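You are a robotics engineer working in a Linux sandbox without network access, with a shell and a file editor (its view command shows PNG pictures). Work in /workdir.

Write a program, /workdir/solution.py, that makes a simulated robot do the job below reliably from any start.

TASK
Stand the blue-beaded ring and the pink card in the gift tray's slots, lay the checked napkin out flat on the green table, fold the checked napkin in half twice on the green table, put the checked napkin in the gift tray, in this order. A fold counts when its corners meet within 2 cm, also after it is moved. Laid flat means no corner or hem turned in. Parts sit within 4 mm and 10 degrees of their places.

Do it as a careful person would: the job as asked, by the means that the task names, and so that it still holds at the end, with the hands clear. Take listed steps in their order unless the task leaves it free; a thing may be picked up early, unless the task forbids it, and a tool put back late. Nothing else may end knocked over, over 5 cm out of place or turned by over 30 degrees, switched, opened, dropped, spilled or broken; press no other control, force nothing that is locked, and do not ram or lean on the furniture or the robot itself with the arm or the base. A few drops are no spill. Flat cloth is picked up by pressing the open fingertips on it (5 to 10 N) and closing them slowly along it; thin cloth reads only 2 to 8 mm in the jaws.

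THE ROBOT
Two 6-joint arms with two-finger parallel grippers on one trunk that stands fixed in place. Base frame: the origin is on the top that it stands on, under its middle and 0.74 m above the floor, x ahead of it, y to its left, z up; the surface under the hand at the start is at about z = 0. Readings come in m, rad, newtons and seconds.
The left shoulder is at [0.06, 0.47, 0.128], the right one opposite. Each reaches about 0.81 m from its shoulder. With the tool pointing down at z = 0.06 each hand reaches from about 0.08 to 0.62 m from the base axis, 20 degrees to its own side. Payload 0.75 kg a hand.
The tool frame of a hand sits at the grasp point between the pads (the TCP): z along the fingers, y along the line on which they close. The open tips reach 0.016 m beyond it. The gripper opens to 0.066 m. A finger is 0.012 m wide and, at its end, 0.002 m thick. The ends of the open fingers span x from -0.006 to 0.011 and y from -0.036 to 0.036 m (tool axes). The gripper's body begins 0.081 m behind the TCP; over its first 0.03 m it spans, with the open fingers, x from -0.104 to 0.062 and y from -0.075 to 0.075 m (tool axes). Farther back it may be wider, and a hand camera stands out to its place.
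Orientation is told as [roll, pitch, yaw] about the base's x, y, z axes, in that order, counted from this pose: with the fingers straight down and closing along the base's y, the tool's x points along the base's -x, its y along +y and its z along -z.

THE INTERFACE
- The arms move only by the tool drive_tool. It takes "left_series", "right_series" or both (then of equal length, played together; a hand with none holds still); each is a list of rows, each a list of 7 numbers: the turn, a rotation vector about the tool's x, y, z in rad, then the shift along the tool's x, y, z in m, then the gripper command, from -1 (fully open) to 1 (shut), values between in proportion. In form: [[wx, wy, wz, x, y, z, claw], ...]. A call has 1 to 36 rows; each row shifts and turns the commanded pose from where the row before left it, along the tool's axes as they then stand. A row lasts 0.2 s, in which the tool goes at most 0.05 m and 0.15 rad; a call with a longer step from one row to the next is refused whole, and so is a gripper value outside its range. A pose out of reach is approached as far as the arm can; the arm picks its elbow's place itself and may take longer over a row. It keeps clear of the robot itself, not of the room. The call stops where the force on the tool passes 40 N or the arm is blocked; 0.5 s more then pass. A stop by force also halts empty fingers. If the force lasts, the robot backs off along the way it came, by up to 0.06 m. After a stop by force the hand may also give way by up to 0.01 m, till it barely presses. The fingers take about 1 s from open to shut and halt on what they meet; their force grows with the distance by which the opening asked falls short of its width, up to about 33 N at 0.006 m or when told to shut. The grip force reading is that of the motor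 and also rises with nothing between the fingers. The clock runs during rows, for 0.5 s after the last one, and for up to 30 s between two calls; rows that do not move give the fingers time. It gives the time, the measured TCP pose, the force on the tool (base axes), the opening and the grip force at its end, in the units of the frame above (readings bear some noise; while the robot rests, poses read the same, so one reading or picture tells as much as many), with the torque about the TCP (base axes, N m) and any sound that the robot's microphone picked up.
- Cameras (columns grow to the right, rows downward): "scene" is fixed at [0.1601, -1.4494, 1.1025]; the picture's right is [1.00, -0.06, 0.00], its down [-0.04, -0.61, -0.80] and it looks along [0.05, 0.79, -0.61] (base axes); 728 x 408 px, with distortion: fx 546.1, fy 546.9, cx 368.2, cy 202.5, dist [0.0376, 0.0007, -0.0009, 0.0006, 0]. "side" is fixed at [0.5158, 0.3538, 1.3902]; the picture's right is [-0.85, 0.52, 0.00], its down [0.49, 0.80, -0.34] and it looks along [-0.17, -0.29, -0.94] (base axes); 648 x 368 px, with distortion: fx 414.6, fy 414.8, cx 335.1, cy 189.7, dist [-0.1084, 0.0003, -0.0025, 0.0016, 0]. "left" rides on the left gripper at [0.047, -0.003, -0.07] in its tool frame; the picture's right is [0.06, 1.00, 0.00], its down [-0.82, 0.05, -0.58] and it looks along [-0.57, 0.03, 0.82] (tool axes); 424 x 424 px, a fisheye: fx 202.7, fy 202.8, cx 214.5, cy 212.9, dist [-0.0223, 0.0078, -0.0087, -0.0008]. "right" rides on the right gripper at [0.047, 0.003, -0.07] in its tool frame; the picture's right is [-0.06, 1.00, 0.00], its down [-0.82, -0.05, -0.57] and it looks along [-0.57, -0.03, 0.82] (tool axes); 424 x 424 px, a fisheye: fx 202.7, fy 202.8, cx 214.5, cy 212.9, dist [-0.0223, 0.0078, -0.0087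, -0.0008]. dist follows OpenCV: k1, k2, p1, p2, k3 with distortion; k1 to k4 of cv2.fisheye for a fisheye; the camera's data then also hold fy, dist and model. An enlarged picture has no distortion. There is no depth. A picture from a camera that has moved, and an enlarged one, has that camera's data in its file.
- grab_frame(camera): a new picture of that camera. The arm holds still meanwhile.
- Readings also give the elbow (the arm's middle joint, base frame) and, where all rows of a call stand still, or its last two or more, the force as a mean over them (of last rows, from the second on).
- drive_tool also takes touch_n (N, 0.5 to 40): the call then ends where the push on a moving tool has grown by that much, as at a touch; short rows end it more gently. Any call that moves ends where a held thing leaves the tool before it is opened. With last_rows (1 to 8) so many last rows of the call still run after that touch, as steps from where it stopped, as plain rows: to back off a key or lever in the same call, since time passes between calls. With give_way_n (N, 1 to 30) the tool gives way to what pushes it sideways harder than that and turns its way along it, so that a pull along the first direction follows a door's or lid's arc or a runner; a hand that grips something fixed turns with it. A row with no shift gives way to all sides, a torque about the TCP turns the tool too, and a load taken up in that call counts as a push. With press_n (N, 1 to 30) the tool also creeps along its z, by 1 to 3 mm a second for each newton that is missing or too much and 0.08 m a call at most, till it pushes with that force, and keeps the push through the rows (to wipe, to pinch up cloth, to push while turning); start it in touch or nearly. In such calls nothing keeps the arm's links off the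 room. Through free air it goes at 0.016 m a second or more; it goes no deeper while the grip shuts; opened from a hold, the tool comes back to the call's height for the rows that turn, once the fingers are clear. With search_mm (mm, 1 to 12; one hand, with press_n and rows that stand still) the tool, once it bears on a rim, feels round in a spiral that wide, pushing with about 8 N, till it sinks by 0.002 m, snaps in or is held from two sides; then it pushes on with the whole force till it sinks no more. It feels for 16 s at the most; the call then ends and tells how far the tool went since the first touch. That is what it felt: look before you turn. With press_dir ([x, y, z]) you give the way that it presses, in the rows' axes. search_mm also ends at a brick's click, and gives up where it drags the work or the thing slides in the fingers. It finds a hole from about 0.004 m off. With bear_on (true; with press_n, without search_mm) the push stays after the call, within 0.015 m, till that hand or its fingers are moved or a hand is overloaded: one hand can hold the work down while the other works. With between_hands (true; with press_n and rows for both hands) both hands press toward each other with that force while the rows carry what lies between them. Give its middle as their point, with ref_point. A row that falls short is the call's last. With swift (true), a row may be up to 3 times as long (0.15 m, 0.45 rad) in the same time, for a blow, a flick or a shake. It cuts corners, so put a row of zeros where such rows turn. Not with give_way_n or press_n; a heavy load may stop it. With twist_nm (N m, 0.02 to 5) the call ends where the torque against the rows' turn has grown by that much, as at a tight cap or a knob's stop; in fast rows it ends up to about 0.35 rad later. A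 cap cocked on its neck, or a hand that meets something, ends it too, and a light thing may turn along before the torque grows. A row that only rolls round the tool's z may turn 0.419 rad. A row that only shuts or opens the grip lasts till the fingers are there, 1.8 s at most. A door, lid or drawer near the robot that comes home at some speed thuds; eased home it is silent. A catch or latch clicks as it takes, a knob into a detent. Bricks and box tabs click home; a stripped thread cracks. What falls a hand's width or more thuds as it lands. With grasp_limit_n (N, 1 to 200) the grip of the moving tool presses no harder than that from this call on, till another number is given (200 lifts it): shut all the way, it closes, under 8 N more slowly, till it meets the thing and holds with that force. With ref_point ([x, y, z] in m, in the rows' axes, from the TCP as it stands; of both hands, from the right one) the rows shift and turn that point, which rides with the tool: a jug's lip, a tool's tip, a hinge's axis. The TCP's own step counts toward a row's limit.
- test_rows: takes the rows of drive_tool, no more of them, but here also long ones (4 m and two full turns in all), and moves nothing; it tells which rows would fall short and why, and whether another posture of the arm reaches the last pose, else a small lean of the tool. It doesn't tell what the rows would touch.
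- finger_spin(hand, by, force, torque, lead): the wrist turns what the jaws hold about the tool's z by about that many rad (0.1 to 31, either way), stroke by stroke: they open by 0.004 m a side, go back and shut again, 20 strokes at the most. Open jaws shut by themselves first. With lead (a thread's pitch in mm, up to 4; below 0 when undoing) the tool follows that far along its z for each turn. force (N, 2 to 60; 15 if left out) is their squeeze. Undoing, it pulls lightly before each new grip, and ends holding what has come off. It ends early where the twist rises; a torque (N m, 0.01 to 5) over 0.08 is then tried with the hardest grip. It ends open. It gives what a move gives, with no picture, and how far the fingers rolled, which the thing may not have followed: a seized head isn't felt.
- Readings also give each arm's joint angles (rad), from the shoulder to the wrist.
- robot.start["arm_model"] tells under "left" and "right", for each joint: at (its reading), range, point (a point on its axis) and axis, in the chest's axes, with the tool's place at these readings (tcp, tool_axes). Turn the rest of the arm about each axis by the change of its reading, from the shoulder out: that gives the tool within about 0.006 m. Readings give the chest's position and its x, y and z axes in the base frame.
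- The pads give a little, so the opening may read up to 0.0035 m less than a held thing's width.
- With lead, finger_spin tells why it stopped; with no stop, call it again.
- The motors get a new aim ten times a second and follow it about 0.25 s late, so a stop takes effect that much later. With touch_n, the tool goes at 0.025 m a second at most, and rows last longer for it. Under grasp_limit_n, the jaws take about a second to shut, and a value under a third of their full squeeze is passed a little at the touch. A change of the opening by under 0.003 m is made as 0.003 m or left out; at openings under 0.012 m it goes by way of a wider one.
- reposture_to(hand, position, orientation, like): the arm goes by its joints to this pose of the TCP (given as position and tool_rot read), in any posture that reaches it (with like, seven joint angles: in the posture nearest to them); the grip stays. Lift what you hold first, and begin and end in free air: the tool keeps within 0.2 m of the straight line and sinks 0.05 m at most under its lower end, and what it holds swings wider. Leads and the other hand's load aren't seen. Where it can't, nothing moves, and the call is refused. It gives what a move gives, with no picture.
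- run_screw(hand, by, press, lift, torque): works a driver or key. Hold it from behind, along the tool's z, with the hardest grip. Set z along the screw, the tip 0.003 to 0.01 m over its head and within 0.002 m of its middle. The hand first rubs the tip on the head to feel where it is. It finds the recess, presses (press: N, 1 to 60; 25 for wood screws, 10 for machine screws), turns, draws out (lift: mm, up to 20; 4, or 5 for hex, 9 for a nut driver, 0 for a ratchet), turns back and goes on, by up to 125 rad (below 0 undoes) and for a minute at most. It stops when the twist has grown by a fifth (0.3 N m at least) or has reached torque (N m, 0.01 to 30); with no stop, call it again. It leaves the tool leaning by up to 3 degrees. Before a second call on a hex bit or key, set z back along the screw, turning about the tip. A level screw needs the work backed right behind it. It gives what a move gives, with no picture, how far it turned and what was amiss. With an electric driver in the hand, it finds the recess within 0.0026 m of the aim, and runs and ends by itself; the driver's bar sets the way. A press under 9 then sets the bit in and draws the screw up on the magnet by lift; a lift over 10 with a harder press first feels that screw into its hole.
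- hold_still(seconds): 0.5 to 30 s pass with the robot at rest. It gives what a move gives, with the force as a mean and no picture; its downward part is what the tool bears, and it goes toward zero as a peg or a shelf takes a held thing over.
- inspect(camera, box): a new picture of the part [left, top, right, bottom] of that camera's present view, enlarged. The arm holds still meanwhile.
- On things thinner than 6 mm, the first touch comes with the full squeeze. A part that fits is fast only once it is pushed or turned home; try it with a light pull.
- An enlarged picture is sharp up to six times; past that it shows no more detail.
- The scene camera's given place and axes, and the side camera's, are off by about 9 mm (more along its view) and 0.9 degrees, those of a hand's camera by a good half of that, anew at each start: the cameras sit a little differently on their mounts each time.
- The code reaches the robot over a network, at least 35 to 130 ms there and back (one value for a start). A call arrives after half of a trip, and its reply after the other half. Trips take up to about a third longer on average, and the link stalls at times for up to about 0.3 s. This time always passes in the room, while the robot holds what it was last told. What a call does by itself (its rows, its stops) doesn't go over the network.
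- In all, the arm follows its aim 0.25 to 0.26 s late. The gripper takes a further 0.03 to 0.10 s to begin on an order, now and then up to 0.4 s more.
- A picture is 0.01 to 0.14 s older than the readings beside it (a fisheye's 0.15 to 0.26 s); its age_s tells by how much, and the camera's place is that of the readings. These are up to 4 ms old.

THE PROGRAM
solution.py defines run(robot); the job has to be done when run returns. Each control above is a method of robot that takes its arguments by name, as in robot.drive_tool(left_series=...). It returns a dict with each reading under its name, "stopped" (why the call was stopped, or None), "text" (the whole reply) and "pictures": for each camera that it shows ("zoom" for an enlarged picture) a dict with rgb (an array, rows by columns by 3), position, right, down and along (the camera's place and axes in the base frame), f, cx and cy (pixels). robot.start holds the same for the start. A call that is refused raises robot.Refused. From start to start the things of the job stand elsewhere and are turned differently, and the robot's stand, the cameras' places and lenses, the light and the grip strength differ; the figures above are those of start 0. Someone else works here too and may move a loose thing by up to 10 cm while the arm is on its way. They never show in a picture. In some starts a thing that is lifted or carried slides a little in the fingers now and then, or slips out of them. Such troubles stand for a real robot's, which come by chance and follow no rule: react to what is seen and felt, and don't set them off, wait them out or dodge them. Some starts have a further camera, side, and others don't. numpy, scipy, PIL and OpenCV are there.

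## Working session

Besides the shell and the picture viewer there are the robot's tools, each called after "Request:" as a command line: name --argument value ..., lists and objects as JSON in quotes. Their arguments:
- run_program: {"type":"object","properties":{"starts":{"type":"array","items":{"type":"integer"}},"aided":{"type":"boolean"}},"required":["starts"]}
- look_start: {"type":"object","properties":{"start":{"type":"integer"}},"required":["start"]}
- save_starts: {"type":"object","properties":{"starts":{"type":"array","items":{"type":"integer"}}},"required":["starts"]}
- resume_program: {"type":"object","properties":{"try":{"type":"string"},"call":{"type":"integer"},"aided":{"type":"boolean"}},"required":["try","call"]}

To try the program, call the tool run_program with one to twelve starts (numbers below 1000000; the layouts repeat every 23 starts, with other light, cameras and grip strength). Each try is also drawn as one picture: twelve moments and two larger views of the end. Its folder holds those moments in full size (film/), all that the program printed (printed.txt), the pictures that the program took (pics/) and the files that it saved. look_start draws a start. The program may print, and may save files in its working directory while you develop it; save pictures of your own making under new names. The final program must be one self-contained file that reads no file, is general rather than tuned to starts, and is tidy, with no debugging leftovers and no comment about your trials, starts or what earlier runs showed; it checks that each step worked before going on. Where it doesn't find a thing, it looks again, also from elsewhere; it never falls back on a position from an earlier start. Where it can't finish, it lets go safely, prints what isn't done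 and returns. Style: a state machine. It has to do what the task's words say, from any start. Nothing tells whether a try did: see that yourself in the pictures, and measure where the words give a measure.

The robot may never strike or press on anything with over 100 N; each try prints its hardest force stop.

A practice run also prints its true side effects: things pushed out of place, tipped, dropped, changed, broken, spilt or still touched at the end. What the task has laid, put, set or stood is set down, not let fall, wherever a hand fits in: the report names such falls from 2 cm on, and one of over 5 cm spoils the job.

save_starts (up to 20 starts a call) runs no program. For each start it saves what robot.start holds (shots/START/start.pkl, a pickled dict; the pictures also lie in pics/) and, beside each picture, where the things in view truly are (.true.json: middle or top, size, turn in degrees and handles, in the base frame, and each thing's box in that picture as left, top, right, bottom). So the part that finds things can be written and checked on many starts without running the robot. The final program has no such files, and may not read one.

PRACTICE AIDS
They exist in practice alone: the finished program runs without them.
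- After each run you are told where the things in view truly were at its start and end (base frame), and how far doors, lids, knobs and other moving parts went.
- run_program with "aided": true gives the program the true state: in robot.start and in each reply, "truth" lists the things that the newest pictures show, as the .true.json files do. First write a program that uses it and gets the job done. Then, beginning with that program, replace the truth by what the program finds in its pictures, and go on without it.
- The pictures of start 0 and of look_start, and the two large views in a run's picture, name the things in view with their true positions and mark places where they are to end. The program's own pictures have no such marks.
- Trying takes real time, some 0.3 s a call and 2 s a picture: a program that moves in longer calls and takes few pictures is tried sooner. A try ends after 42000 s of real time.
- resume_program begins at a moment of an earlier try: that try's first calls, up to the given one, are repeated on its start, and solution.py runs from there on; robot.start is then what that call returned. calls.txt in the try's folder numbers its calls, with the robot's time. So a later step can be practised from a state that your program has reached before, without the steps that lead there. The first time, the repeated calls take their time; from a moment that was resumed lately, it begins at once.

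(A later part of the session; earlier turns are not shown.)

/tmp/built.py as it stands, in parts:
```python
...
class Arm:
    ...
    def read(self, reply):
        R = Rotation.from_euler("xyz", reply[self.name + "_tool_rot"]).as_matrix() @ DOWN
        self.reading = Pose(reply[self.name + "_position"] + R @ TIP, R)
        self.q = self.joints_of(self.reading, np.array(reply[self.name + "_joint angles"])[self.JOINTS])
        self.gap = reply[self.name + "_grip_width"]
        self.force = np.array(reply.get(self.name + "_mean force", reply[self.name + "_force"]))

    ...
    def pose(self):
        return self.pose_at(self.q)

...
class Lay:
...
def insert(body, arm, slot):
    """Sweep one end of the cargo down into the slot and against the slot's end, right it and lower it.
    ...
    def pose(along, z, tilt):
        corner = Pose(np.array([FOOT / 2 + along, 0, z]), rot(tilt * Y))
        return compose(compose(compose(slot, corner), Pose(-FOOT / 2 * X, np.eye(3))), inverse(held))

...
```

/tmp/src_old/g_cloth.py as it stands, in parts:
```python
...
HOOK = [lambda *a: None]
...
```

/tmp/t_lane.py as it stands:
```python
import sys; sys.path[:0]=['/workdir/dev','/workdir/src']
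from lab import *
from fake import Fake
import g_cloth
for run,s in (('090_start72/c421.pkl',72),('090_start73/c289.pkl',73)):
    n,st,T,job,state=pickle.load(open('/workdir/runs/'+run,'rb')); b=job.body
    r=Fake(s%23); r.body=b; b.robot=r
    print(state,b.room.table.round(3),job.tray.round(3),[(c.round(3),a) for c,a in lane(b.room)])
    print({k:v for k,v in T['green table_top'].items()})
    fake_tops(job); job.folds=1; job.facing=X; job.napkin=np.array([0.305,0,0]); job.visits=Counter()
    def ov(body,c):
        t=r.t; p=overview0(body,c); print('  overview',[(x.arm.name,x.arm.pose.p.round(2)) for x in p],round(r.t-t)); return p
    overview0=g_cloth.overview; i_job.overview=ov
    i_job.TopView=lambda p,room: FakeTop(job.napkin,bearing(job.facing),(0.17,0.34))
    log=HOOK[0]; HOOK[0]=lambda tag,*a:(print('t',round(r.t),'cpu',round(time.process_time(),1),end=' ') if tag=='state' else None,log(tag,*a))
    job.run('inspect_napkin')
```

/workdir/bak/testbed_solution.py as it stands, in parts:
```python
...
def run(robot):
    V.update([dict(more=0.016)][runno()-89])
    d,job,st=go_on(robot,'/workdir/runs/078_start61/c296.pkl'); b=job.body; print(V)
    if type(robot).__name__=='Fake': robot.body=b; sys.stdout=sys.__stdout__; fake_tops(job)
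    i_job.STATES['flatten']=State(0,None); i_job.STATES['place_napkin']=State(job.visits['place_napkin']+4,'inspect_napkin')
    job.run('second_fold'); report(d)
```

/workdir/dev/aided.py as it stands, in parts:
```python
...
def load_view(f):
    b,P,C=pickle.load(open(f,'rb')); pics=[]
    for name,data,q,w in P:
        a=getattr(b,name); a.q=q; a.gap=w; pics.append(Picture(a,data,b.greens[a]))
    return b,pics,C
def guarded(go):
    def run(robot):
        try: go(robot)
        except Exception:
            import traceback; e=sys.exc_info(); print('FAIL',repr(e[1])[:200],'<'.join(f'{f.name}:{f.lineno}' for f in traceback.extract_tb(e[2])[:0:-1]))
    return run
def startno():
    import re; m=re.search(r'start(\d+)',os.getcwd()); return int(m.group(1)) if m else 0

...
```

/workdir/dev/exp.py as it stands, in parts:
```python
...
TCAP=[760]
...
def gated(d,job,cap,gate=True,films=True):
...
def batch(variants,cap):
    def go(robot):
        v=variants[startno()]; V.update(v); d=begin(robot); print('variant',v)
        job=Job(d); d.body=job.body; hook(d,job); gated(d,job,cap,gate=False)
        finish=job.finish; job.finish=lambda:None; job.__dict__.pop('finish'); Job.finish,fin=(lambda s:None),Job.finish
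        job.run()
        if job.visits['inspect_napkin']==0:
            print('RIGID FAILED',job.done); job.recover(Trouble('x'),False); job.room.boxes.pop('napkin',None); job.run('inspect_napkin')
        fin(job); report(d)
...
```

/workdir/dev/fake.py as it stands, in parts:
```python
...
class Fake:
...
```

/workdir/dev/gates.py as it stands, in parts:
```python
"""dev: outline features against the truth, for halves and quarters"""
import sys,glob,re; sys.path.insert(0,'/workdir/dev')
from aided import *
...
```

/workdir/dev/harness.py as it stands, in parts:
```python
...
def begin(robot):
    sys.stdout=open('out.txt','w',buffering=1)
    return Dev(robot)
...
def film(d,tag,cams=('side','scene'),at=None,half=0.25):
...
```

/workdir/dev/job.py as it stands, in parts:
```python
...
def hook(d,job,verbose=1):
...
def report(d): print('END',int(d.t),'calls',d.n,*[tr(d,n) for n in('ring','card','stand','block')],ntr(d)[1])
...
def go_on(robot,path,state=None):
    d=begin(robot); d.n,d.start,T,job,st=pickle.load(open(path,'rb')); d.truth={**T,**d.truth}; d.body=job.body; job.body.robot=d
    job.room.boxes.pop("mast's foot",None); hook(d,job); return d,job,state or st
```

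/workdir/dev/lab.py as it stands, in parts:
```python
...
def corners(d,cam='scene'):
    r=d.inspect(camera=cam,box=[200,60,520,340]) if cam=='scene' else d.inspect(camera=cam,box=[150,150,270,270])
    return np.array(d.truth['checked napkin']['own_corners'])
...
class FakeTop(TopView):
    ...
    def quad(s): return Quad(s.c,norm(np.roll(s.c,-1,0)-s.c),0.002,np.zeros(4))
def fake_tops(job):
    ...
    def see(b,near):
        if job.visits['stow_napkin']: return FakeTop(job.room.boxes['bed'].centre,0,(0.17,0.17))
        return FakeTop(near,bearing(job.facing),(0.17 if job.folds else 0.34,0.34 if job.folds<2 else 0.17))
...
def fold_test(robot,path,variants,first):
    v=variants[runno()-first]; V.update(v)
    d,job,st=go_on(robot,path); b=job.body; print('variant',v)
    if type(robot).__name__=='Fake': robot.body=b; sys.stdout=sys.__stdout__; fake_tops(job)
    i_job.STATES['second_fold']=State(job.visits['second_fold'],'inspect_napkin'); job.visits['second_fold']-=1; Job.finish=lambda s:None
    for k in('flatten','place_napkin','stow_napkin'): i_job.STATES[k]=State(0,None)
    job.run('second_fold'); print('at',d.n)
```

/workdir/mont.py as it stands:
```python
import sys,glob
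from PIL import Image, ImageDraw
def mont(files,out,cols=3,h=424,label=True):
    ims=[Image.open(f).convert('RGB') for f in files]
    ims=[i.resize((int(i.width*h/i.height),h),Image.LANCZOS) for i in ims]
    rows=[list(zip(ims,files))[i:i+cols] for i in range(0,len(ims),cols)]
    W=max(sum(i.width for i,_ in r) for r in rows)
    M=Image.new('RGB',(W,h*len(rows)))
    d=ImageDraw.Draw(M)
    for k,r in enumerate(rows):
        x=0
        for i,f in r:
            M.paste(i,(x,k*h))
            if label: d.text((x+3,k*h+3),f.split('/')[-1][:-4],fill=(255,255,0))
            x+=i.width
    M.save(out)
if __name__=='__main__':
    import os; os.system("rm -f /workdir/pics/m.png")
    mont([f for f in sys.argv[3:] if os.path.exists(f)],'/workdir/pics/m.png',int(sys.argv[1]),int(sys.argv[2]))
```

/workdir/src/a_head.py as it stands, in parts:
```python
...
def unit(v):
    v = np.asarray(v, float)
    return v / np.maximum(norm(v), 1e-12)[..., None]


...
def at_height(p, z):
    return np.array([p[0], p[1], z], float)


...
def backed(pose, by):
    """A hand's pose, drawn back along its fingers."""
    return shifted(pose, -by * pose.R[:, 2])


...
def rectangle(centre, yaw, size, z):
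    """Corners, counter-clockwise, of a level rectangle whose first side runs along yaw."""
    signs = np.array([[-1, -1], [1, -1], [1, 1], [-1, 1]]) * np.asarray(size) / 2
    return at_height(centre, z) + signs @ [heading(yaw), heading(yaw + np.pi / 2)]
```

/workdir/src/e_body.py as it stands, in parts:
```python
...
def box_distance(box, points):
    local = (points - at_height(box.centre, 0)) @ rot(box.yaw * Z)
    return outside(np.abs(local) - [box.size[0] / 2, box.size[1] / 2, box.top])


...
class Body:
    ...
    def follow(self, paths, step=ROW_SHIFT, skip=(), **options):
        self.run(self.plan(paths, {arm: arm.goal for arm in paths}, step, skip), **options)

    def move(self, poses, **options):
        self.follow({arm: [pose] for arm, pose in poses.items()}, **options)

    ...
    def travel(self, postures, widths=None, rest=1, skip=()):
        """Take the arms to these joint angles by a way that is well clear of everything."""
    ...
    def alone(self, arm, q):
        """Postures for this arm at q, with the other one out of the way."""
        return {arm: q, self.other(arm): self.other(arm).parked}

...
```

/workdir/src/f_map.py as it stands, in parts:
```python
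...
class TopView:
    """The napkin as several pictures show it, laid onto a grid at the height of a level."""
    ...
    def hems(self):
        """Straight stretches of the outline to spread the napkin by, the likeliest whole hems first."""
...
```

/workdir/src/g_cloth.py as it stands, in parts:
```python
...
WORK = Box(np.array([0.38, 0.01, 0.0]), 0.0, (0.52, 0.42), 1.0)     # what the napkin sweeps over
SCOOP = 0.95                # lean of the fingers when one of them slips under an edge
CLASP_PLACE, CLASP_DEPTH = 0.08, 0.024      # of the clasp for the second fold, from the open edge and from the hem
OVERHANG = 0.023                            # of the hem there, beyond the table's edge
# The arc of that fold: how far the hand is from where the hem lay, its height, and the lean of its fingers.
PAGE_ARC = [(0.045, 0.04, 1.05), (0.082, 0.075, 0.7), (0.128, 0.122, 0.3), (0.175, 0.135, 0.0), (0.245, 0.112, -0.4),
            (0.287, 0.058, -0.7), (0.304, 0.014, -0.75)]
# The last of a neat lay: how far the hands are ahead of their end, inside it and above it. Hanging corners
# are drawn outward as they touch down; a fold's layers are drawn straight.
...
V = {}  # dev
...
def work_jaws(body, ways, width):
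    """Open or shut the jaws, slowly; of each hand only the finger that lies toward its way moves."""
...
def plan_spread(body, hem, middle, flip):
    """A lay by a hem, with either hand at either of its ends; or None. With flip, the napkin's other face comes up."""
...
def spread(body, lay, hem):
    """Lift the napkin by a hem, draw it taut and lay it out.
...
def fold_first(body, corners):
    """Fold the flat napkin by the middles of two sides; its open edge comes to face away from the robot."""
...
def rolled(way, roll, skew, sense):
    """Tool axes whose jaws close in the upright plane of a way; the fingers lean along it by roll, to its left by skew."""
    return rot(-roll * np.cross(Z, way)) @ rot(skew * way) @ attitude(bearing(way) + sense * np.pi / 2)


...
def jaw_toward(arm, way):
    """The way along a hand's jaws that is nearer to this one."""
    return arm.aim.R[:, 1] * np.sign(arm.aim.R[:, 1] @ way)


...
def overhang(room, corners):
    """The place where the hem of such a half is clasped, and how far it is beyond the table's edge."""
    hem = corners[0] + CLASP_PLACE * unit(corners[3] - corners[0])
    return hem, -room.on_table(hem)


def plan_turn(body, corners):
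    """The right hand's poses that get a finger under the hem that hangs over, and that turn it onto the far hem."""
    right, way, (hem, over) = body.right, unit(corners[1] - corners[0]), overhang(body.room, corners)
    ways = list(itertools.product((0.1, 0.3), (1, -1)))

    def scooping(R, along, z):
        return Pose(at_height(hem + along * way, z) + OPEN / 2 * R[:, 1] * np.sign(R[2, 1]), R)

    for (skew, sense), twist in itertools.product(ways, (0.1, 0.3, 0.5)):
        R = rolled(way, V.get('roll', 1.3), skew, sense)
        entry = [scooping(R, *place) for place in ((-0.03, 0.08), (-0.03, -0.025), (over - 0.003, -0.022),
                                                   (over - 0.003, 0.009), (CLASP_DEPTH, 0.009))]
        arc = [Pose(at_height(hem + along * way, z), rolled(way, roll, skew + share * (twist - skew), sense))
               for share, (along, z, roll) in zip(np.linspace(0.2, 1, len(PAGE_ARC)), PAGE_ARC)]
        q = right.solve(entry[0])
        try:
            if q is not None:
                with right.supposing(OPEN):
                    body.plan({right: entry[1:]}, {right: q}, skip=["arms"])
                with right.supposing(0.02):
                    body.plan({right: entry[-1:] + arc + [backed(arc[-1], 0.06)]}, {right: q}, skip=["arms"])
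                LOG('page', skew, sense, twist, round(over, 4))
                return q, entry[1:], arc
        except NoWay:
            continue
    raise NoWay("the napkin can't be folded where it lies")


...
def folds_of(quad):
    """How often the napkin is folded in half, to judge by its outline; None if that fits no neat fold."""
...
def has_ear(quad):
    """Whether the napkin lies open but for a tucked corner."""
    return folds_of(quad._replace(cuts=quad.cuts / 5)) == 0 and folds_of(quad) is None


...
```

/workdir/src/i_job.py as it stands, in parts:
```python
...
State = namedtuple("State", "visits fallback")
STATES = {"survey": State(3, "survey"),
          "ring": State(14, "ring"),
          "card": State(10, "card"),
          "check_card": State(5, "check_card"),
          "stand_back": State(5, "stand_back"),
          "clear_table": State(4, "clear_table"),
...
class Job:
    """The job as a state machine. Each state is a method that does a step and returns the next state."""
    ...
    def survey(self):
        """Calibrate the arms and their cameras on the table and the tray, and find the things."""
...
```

View /workdir/pics/m.png

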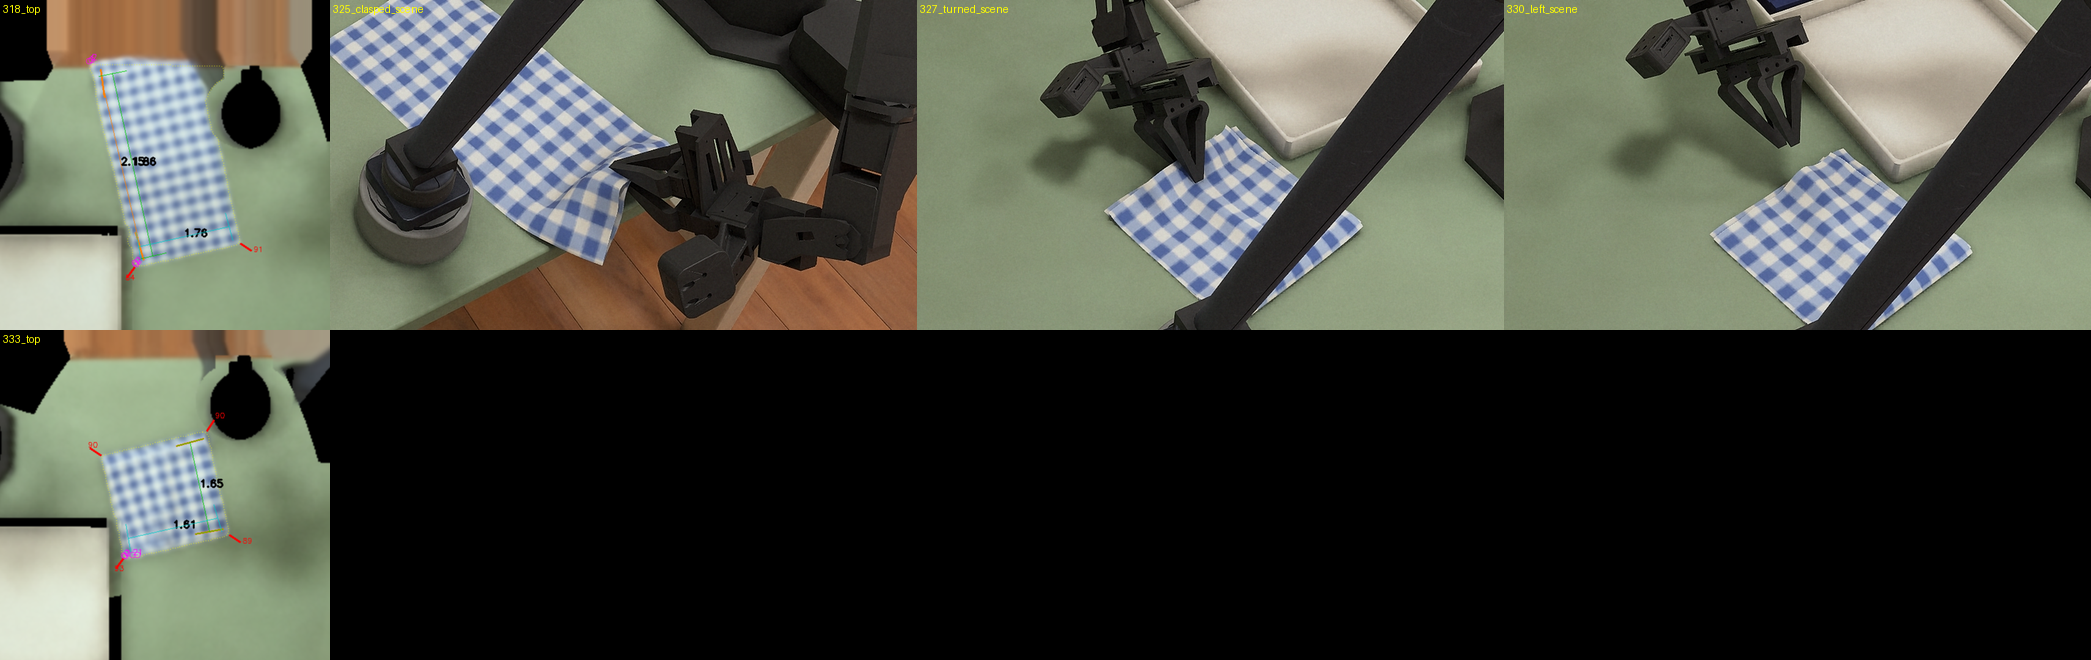

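```bash
cd /workdir; cat > solution.py <<'EOF'
import sys; sys.path.insert(0,'/workdir/dev')
from lab import *
END=0.304
LAND={'A':[(0.245,0.112,-0.4,0),(0.287,0.058,-0.7,0),(END,0.014,-0.75,0)],
 'B':[(0.22,0.09,-0.1,0),(0.26,0.05,-0.3,0),(0.29,0.025,-0.6,0),(END,0.014,-0.75,0)],
 'C':[(0.22,0.09,0,0),(0.26,0.05,0,0),(END,0.016,0,0),(END,0.014,-0.75,0)],
 'D':[(0.245,0.112,-0.4,-0.01),(0.287,0.058,-0.7,-0.022),(0.3,0.025,-0.75,-0.018),(END,0.014,-0.75,0)],
 'E':[(0.2,0.07,-0.3,0),(0.24,0.022,-0.75,0),(END,0.014,-0.75,0)],
 'F':[(0.245,0.112,-0.4,0),(0.287,0.058,-0.7,0),(END,0.014,-0.75,0),(END,0.014,-0.75,-0.02),(END,0.014,-0.75,0)],
 'G':[(0.22,0.09,0,-0.01),(0.26,0.05,0,-0.015),(0.29,0.025,-0.2,-0.012),(END,0.014,-0.75,0)]}
def fold(body,corners):
    d=body.robot; right=body.right; q,entry,arc=plan_turn(body,corners)
    way=unit(corners[1]-corners[0]); left=np.cross(Z,way); hem=overhang(body.room,corners)[0]
    body.travel(body.alone(right, q), widths={right: OPEN})
    body.move({right: entry[0]}, step=0.025, rest=1)
    body.move({right: entry[1]}, step=0.008, rest=1, free=False)
    body.follow({right: entry[2:]}, step=0.008, rest=1, free=False)
    work_jaws(body, {right: jaw_toward(right, Z)}, 0.0)
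    def show(tag):
        film(d,tag,('scene',),hem+0.27*way,0.1); C=ntr(d)[0]
        print(tag,right.gap,*['(%.0f %.0f %.0f)'%tuple(1e3*np.array([(c-hem)@way,(c-hem)@left,c[2]])) for c in [right.pose.p,*C]])
    show('shut')
    body.follow({right: arc[:4]}, step=0.015, free=False)
    for k,L in LAND.items():
        body.follow({right:[Pose(at_height(hem+a*way+s*left,z),rolled(way,r,0.1,1)) for a,z,r,s in L]},step=0.015,rest=1,free=False)
        show(k)
        if k!='G': body.follow({right:arc[5:2:-1]+arc[2:4]},step=0.025,free=False)
    work_jaws(body, {right: jaw_toward(right, Z)}, 0.02)
    body.move({right: backed(right.aim, 0.06)}, step=0.012); show('left')
@guarded
def run(robot):
    V['quick']=1; g_cloth.CLASP_PLACE=0.076; i_job.fold_second=fold
    d,job,st=go_on(robot,'/workdir/runs/078_start61/c296.pkl'); b=job.body; print(V)
    gated(d,job,10,gate=True,films=False)
    i_job.STATES['flatten']=State(0,None); job.visits['second_fold']=0; Job.finish=lambda s:None
    i_job.STATES['second_fold']=State(3,'inspect_napkin'); i_job.STATES['stow_napkin']=State(0,None)
    job.corners=job.top.quad().corners
    job.run('place_napkin'); report(d)
EOF
```

```text
(no output)
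```

Request:
resume_program --try "078_start61" --call 296 --aided true

```text
start 61: the program ran to its end; ended at 592 s after 55 calls; force stops 0; side effects: none; picture: runs/094_start61/film.png
truly, at the start (base frame, m): blue-beaded ring middle [0.087, 0.217, 0.038], turned 177.0 degrees; pink card middle [0.257, 0.444, 0.038], turned -51.0 degrees; checked napkin middle [0.426, 0.271, 0.022], its own corners [[0.341, 0.341, 0.001], [0.37, 0.213, 0.001], [0.39, 0.226, 0.025], [0.544, 0.361, 0.001]], 21% lying open; green table top [0.33, 0.005, 0.0], turned -90.0 degrees; gift tray top [0.305, -0.33, 0.005], turned -90.0 degrees; card stand middle [0.258, 0.444, 0.013], turned -51.0 degrees; ring block middle [0.123, 0.29, 0.015], turned -74.0 degrees; gift tray middle [0.33, -0.33, 0.016], turned -90.0 degrees
truly, at the end (base frame, m): blue-beaded ring middle [0.454, -0.27, 0.051], turned 90.0 degrees; pink card middle [0.454, -0.39, 0.043], turned 90.0 degrees; checked napkin middle [0.166, -0.12, 0.003], its own corners [[0.284, -0.187, 0.006], [0.234, -0.174, 0.005], [0.233, -0.171, 0.008], [0.286, -0.185, 0.003]], 31% lying open; green table top [0.33, 0.005, 0.0], turned -90.0 degrees; gift tray top [0.306, -0.33, 0.005], turned -90.0 degrees; gift tray middle [0.331, -0.33, 0.016], turned -90.0 degrees; ring block middle [0.123, 0.29, 0.015], turned -74.0 degrees
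```

```bash
cd /workdir; cat runs/094_start61/out.txt; cd runs/094_start61/v; python /workdir/mont.py 4 330 $(ls *_[A-G]_*.png *left*.png)
```

```text
{'quick': 1}
296 t480 == place_napkin
 303 slid [421  51   6] 0.0480 [241 -53   6] 0.0478 | [513  -2   7] [ 217 -155    1] [ 213 -152    1] [513   1   4]
304 t492 == inspect_napkin
 307 NAP area 0.0608 dev 2 sides [176 343 176 345] folds (1, 1) | open 0.51 top 9 pairs 4 6 [ 218 -158    1] [ 214 -154    1] [514   1   7] [514   4   4] cuts [4 4 4 3]
307 t495 == to_edge
 314 slid [ 157 -112    6] 0.0478 [ -47 -161    5] 0.0477 | [ 237 -184    7] [ -87 -259    1] [ -90 -255    1] [ 239 -181    4]
315 t514 == second_fold
 318 NAP area 0.0571 dev 19 sides [187 341 176 291] folds (None, 1) | open 0.50 top 8 pairs 5 6 [ -90 -261    1] [ -93 -256    1] [ 237 -184    6] [ 239 -181    3] cuts [4 7 4 3]
  page 0.1 1 0.1 0.0196
shut 0.0022 (23 1 10) (332 -76 6) (-3 -70 0) (-5 -66 1) (335 -74 3)
A 0.0021 (303 5 16) (336 -83 8) (338 -56 11) (333 -58 24) (338 -82 5)
B 0.0021 (302 4 14) (336 -83 6) (329 -65 10) (327 -61 22) (338 -82 3)
C 0.0021 (303 4 14) (336 -83 7) (333 -64 12) (330 -60 22) (338 -82 3)
D 0.0021 (302 5 15) (342 -81 6) (336 -56 8) (332 -57 27) (344 -80 3)
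E 0.0021 (301 6 16) (393 -80 7) (337 -50 3) (332 -55 20) (395 -78 4)
F 0.0021 (302 5 15) (384 -90 7) (338 -23 2) (340 -53 15) (385 -88 4)
G 0.0021 (303 5 15) (377 -90 6) (331 -63 12) (330 -60 18) (380 -89 3)
left 0.0202 (336 -0 64) (377 -90 6) (332 -66 5) (332 -62 8) (380 -89 3)
348 t588 == inspect_napkin
 351 NAP area 0.0367 dev 9 sides [184 193 179 213] folds (None, None) | open 0.31 top 18 worst 55 [ 233 -171    8] [ 284 -187    6] [ 234 -174    5] [ 286 -185    3] cuts [13  1  3  6]
END 592 calls 351 ring [ 454 -270   51] y90 t0 card [ 454 -390   43] y90 t0 stand [256 443  13] y-50 t0 block [123 290  15] y-74 t0 open 0.31 top 18 worst 55 [ 233 -171    8] [ 284 -187    6] [ 234 -174    5] [ 286 -185    3]
```

View /workdir/pics/m.png

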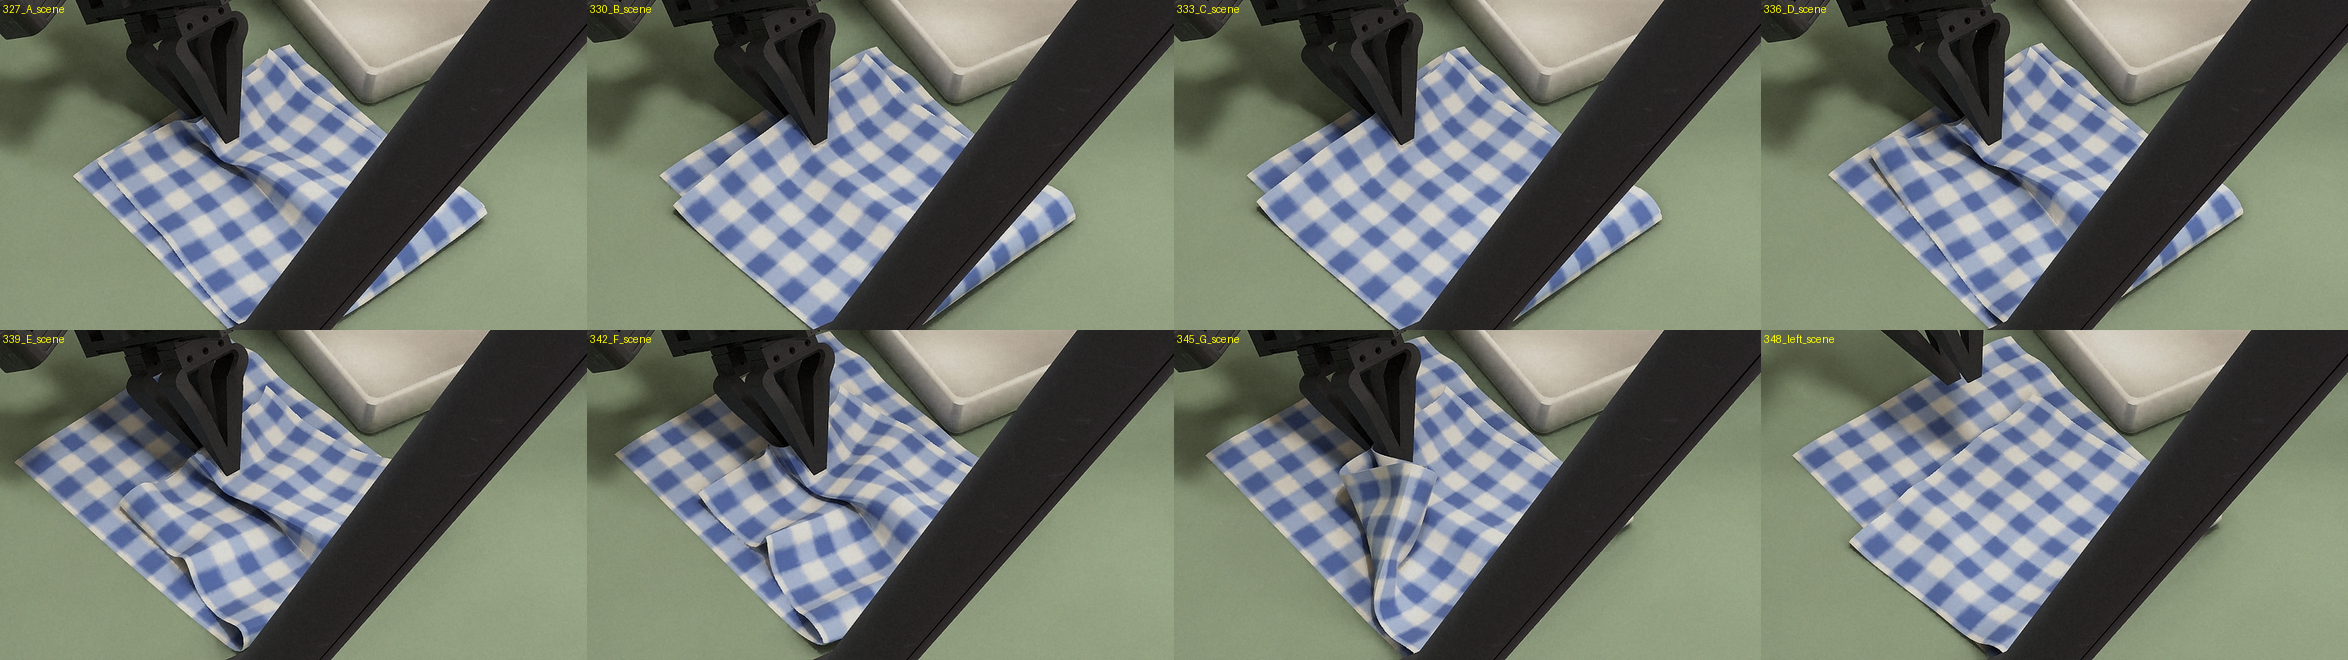

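```bash
cd /workdir; python - <<'EOF'
def sub(path, old, new, count=1):
    s=open(path).read(); assert s.count(old)>=1,(path,old); open(path,'w').write(s.replace(old,new,count))
s=open('src/g_cloth.py').read()
a=s.index("# The arc of that fold"); b=s.index("# The last of a neat lay")
s=s[:a]+'''# The way of that fold, on which the flap hangs about plumb: how far the hand is from where the hem lay, how far
# toward the open edge and how high, and the lean of its fingers.
PAGE_WAY = [(0.045, 0.0, 0.038, 1.05), (0.082, 0.0, 0.072, 0.7), (0.128, 0.002, 0.115, 0.3), (0.172, 0.004, 0.132, 0.0),
            (0.22, 0.006, 0.09, -0.1), (0.26, 0.007, 0.05, -0.3), (0.291, 0.007, 0.025, -0.6), (0.306, 0.007, 0.014, -0.75)]
'''+s[b:]
s=s.replace('''        arc = [Pose(at_height(hem + along * way, z), rolled(way, roll, skew + share * (twist - skew), sense))
               for share, (along, z, roll) in zip(np.linspace(0.2, 1, len(PAGE_ARC)), PAGE_ARC)]
''','''        arc = [Pose(hem + along * way + aside * np.cross(way, Z) + z * Z, rolled(way, roll, skew + share * (twist - skew), sense))
               for share, (along, aside, z, roll) in zip(np.linspace(0.2, 1, len(PAGE_WAY)), PAGE_WAY)]
''')
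s=s.replace('CLASP_DEPTH = 0.08, 0.024 ','CLASP_DEPTH = 0.074, 0.024')
s=s.replace("V.get('roll', 1.3)","1.3")
open('src/g_cloth.py','w').write(s)
EOF
cat > /tmp/t2.py <<'EOF'
import sys; sys.path[:0]=['/workdir/dev','/workdir/src']
from lab import *
from fake import Fake
for k in range(23):
    T={t['name']:t for t in Fake(k).start['truth'] if 'centre' in t}
    out=[]
    for n in('blue-beaded ring','ring block','card stand'):
        t=T.get(n); out.append('  ?  ' if t is None else '%5.3f'%box_distance(WORK,rectangle(np.array(t['centre']),np.radians(t['yaw']),t['size'][:2],0.0)).min())
    print(k,[s for s in range(82,100) if s%23==k],*out,T['checked napkin']['centre'])
EOF
python /tmp/t2.py; ls runs/090_start73/v | tail -8; tail -30 runs/090_start73/out.txt
```

```text
0 [92] -0.205 -0.130 0.132 [0.381, 0.286, 0.021]
1 [93] -0.013 0.006 0.161 [0.452, 0.355, 0.023]
2 [94] 0.052 0.006 0.178 [0.389, 0.274, 0.025]
3 [95] -0.006 0.006 0.164 [0.406, 0.308, 0.025]
4 [96] -0.022 -0.045 0.094 [0.385, 0.222, 0.023]
5 [97] -0.001 0.028 -0.003 [0.372, 0.411, 0.024]
6 [98] 0.029 0.006 0.157 [0.408, 0.293, 0.024]
7 [99] -0.074 0.006 0.136 [0.437, 0.374, 0.023]
8 [] 0.016 0.006 0.120 [0.349, 0.3, 0.021]
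9 [] 0.042 0.006 0.161 [0.443, 0.343, 0.025]
10 [] 0.057 0.006 0.120 [0.428, 0.384, 0.025]
11 [] 0.060 0.031 0.026 [0.397, 0.376, 0.025]
12 [] -0.114 -0.050 0.171 [0.469, 0.321, 0.021]
13 [82] -0.027 0.025 0.040 [0.398, 0.346, 0.023]
14 [83] 0.008 0.006 0.190 [0.377, 0.292, 0.024]
15 [84] -0.009 0.017 0.176 [0.426, 0.271, 0.022]
16 [85] -0.020 0.006 0.146 [0.391, 0.37, 0.023]
17 [86] -0.115 -0.108 0.154 [0.438, 0.286, 0.022]
18 [87] 0.091 -0.045 0.112 [0.355, 0.204, 0.019]
19 [88] -0.168 -0.114 0.055 [0.4, 0.391, 0.023]
20 [89] -0.153 -0.071 0.118 [0.418, 0.386, 0.022]
21 [90] -0.029 0.006 0.133 [0.4, 0.399, 0.025]
22 [91] -0.040 -0.022 0.194 [0.42, 0.358, 0.021]
543_block_left.png
543_fit.pkl
546_block_left.png
546_fit.pkl
548_block_left.png
548_fit.pkl
554_block_left.png
554_fit.pkl
 480 hem 1.86L [497 124] [223 131]
 486 pinch [[-0.2, -1.0, 0.3], [1.9, 1.2, 3.1]] [0.006, 0.0042] [0.0047, 0.0021]
 491 span 0.230 -> 0.276 [0.0047, 0.0021]
     hang 0:[ 283 -133  102] 1:[ 300 -152  393] 2:[267 137 399] 3:[257 156 150]
 495 laid open 0.80 top 29 0:[ 208 -162    4] 1:[ 509 -151   13] 2:[470 131  12] 3:[241 160   1]
 500 cloth opened [493 158   7] 0.0463 [ 483 -158    4] 0.0463 | [ 207 -162    2] [ 495 -154   12] [475 146   1] [241 160   1]
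502 t885 == inspect_napkin
 505 NAP area 0.1042 dev 5 sides [308 345 303 340] folds (None, None) | open 0.85 top 28 cuts [ 5 10 13 19]
      0:[ 207 -147    3] 1:[ 518 -149    4] 2:[492 149   1] 3:[247 169   1]
505 t890 == flatten
 505 hem 2.05L [ 244 -139] [ 495 -141]
 512 pinch [[-1.0, -2.5, 2.3], [-0.2, -0.6, -1.1]] [0.0018, 0.0112] [0.0018, 0.0112]
 516 span 0.205 -> 0.238 [0.0018, 0.0031]
     hang 2:[ 334 -115   86] 1:[ 384 -114  334] 0:[408 108 329] 3:[393 122  60]
 519 laid open 0.82 top 34 1:[ 183 -120    3] 2:[ 482 -115    1] 3:[507 132   1] 0:[198 127   1]
 527 cloth opened [204 137   5] 0.0463 [ 211 -141    5] 0.0460 | [201 160   1] [ 181 -118    1] [ 479 -115    1] [503 132   1]
529 t929 == inspect_napkin
 532 NAP area 0.1051 dev 3 sides [346 297 346 313] folds (None, None) | open 0.86 top 18 cuts [ 6 12 20  7]
      1:[ 165 -115    2] 2:[ 469 -117    1] 3:[498 126   1] 0:[182 160   4]
 539 fit l block [0.2 1.9 1.8] [-0.  -0.   0.3] q0.93 | block [176 283  15] y-90 t0
 541 fit l block [-2.3 -0.5  1. ] [-0.  -0.  -0.1] q1.00 | block [176 283  15] y-90 t0
 543 fit l block [-0.3 -0.2 -0.1] [-0.  -0.   0.1] q1.00 | block [176 283  15] y-90 t0
 544 at [-1.  -1.9  1.1] [ 0.   0.  -0.5]
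 545 gripped 0.0367 lean 9
 546 fit l block [1.1 1.8 0.1] [-0.  -0.   0.5] q0.85 | block [175 283  15] y-89 t0
 548 fit l block [ 0.  -0.1  0. ] [-0.2 -0.1  0. ] q0.76 | block [210 230  24] y-90 t1
 551 down [215.7 226.5   1.5] [-0.6  0.3 90.4]
 554 fit l block [-1.6  0.5  2.4] [-0.  -0.  -0.1] q0.94 | block [211 227  15] y-90 t0
Not done: lay the napkin out flat; fold the napkin twice; put the napkin in the tray.
END 968 calls 555 ring [ 454 -320   51] y-90 t0 card [ 453 -441   43] y90 t2 stand [259 366  13] y-101 t0 block [211 227  15] y-90 t0 open 0.86 top 18
```

```bash
cd /workdir; cat >> dev/exp.py <<'EOF'
def cloth_batch(variants,gate=True,films=False):
    def go(robot):
        v=variants.get(startno(),{}); V.update(v); V['quick']=1; d=begin(robot); print('variant',v)
        job=Job(d); d.body=job.body; hook(d,job); gated(d,job,40,gate=gate,films=films); log1=HOOK[0]
        def log(tag,*a):
            if tag=='state' and a[0]=='to_edge': i_job.STATES['flatten']=State(0,None)
            if tag=='state': print(f'[real {time.time()-d.t0:.0f}]',end=' ')
            if tag=='cloth' and a[0] in('opened','nipped','pinched','alone','drawn') or tag=='slid': return
            log1(tag,*a)
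        HOOK[0]=log; Job.finish=lambda s:None
        job.survey(); del job.room.boxes['napkin']; job.run('inspect_napkin'); report(d)
    return guarded(go)
EOF
cat > solution.py <<'EOF'
import sys; sys.path.insert(0,'/workdir/dev')
from exp import *
TCAP[0]=330
run=cloth_batch({})
EOF
cat > /tmp/t_dry2.py <<'EOF'
import sys; sys.path[:0]=['/workdir','/workdir/dev','/workdir/src']
from job import *
from fake import Fake
import g_cloth
def load(s,n):
    b,pics,C=load_view(f'/workdir/runs/032_start{s}/v/{n:03d}_top.pkl'); b.room.boxes.pop("mast's foot"); tv=TopView(pics,b.room)
    r=Fake(s%23); r.body=b; b.robot=r
    for a in b.arms: a.cargo=None
    return b,tv,r
for s,n in((23,201),(23,248),(37,268),(44,321),(34,225)):
  for flip in (False,True):
    b,tv,r=load(s,n); t=time.time()
    for h in tv.hems()[:10]:
        lay=plan_spread(b,h,tv.middle,flip)
        if lay: break
    spread(b,lay,h); print(s,n,'ear',has_ear(tv.quad()),'spread',flip,h.lengthwise,h.inward.round(1),bool(lay.landing),lay.ahead,round(r.t),'cpu',round(time.time()-t,1))
  b,tv,r=load(s,n); q=tv.quad()
  if folds_of(q)==0:
        t=time.time(); fold_first(b,q.corners); print('  fold',round(r.t),round(time.time()-t,1))
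EOF
python /tmp/t_dry2.py; sed -i "s/r=Fake(s%23); r.body=b; b.robot=r/r=Fake(s%23); r.body=b; b.robot=r; b.room.boxes.pop(\"mast's foot\"); i_job.half_at_edge=lambda top,m,w: rectangle(m,bearing(w),(0.34,0.17),0.0)/; s/i_job.TopView=lambda p,room:/i_job.TopView=lambda p,room,l:/; s/job.run('inspect_napkin')/i_job.STATES['block_back']=State(0,None); Job.finish=lambda s:None; job.run('inspect_napkin')/" /tmp/t_lane.py; python /tmp/t_lane.py | cut -c1-150; cp -r src bak/src_095
```

```text
23 201 ear False spread False True [-0.1  1.   0. ] True [1. 0. 0.] 40 cpu 2.0
23 201 ear False spread True True [-0.1  1.   0. ] False [1. 0. 0.] 39 cpu 2.5
23 248 ear False spread False True [-1. -0.  0.] True [1. 0. 0.] 40 cpu 2.1
23 248 ear False spread True True [-1. -0.  0.] False [-1. -0. -0.] 34 cpu 1.1
37 268 ear True spread False True [ 0. -1.  0.] True [-1. -0. -0.] 40 cpu 1.4
37 268 ear True spread True True [ 0. -1.  0.] False [1. 0. 0.] 36 cpu 1.9
second_fold [-0.     0.75   0.631  0.076  0.622] [ 0.339 -0.332  0.003] [(array([ 0.332, -0.003,  0.   ]), 0.5), (array([ 0.188, -0.096,  0.   ]), 0.3
{'name': 'green table', 'top': [0.33, 0.005, 0.0], 'size': [1.23, 0.81], 'yaw': -90.0}
t 0 cpu 0.7 state inspect_napkin
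t 0 cpu 0.7 state place_napkin
t 11 cpu 1.6 state inspect_napkin
t 11 cpu 1.6 state to_edge
t 29 cpu 3.4 state second_fold
  overview [('left', array([0.12, 0.05, 0.3 ])), ('right', array([ 0.13, -0.28,  0.3 ]))] 3
page 0.1 1 0.1 0.029
t 54 cpu 4.1 state inspect_napkin
t 54 cpu 4.1 state place_napkin
t 69 cpu 4.6 state inspect_napkin
t 69 cpu 4.6 state stow_napkin
page [[0.1, -0.2, -1.0, 0.0], [0.6, -0.2, -0.8, 0.1], [-0.2, 0.8, -0.6, -1.0]]
t 104 cpu 5.3 state inspect_napkin
second_fold [-0.002  0.748  0.58   0.079  0.674] [ 0.336 -0.383  0.   ] [(array([ 0.335, -0.008,  0.   ]), 0.5), (array([ 0.189, -0.107,  0.   ]), 0.3
{'name': 'green table', 'top': [0.33, -0.045, 0.0], 'size': [1.23, 0.81], 'yaw': -90.0}
t 0 cpu 5.3 state inspect_napkin
t 0 cpu 5.3 state place_napkin
t 11 cpu 6.1 state inspect_napkin
t 11 cpu 6.1 state to_edge
t 30 cpu 8.2 state second_fold
  overview [('left', array([0.12, 0.04, 0.3 ])), ('right', array([ 0.12, -0.3 ,  0.3 ]))] 3
page 0.1 1 0.1 0.029
t 56 cpu 8.7 state inspect_napkin
t 56 cpu 8.7 state place_napkin
t 69 cpu 9.1 state inspect_napkin
t 69 cpu 9.1 state stow_napkin
page [[0.1, -0.2, -1.0, 0.0], [0.6, -0.2, -0.8, 0.1], [-0.1, 0.8, -0.6, -1.0]]
t 105 cpu 9.5 state inspect_napkin
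Traceback (most recent call last):
  File "/tmp/t_dry2.py", line 16, in <module>
    spread(b,lay,h); print(s,n,'ear',has_ear(tv.quad()),'spread',flip,h.lengthwise,h.inward.round(1),bool(lay.landing),lay.ahead,round(r.t),'cpu',round(time.time()-t,1))
    ~~~~~~^^^^^^^^^
  File "/workdir/src/g_cloth.py", line 415, in spread
    work_jaws(body, outward({arm: arm.aim for arm in body.arms}), BITE)
    ~~~~~~~~~^^^^^^^^^^^^^^^^^^^^^^^^^^^^^^^^^^^^^^^^^^^^^^^^^^^^^^^^^^
  File "/workdir/src/g_cloth.py", line 163, in work_jaws
    plans = body.plan(paths, {arm: arm.goal for arm in ways}, skip=["bed"])
  File "/workdir/src/e_body.py", line 140, in plan
    raise NoWay(f"no way through {[pose.p.round(2).tolist() for pose in poses.values()]}")
a_head.NoWay: no way through [[0.49, 0.2, 0.01], [0.49, -0.2, 0.01]]
```

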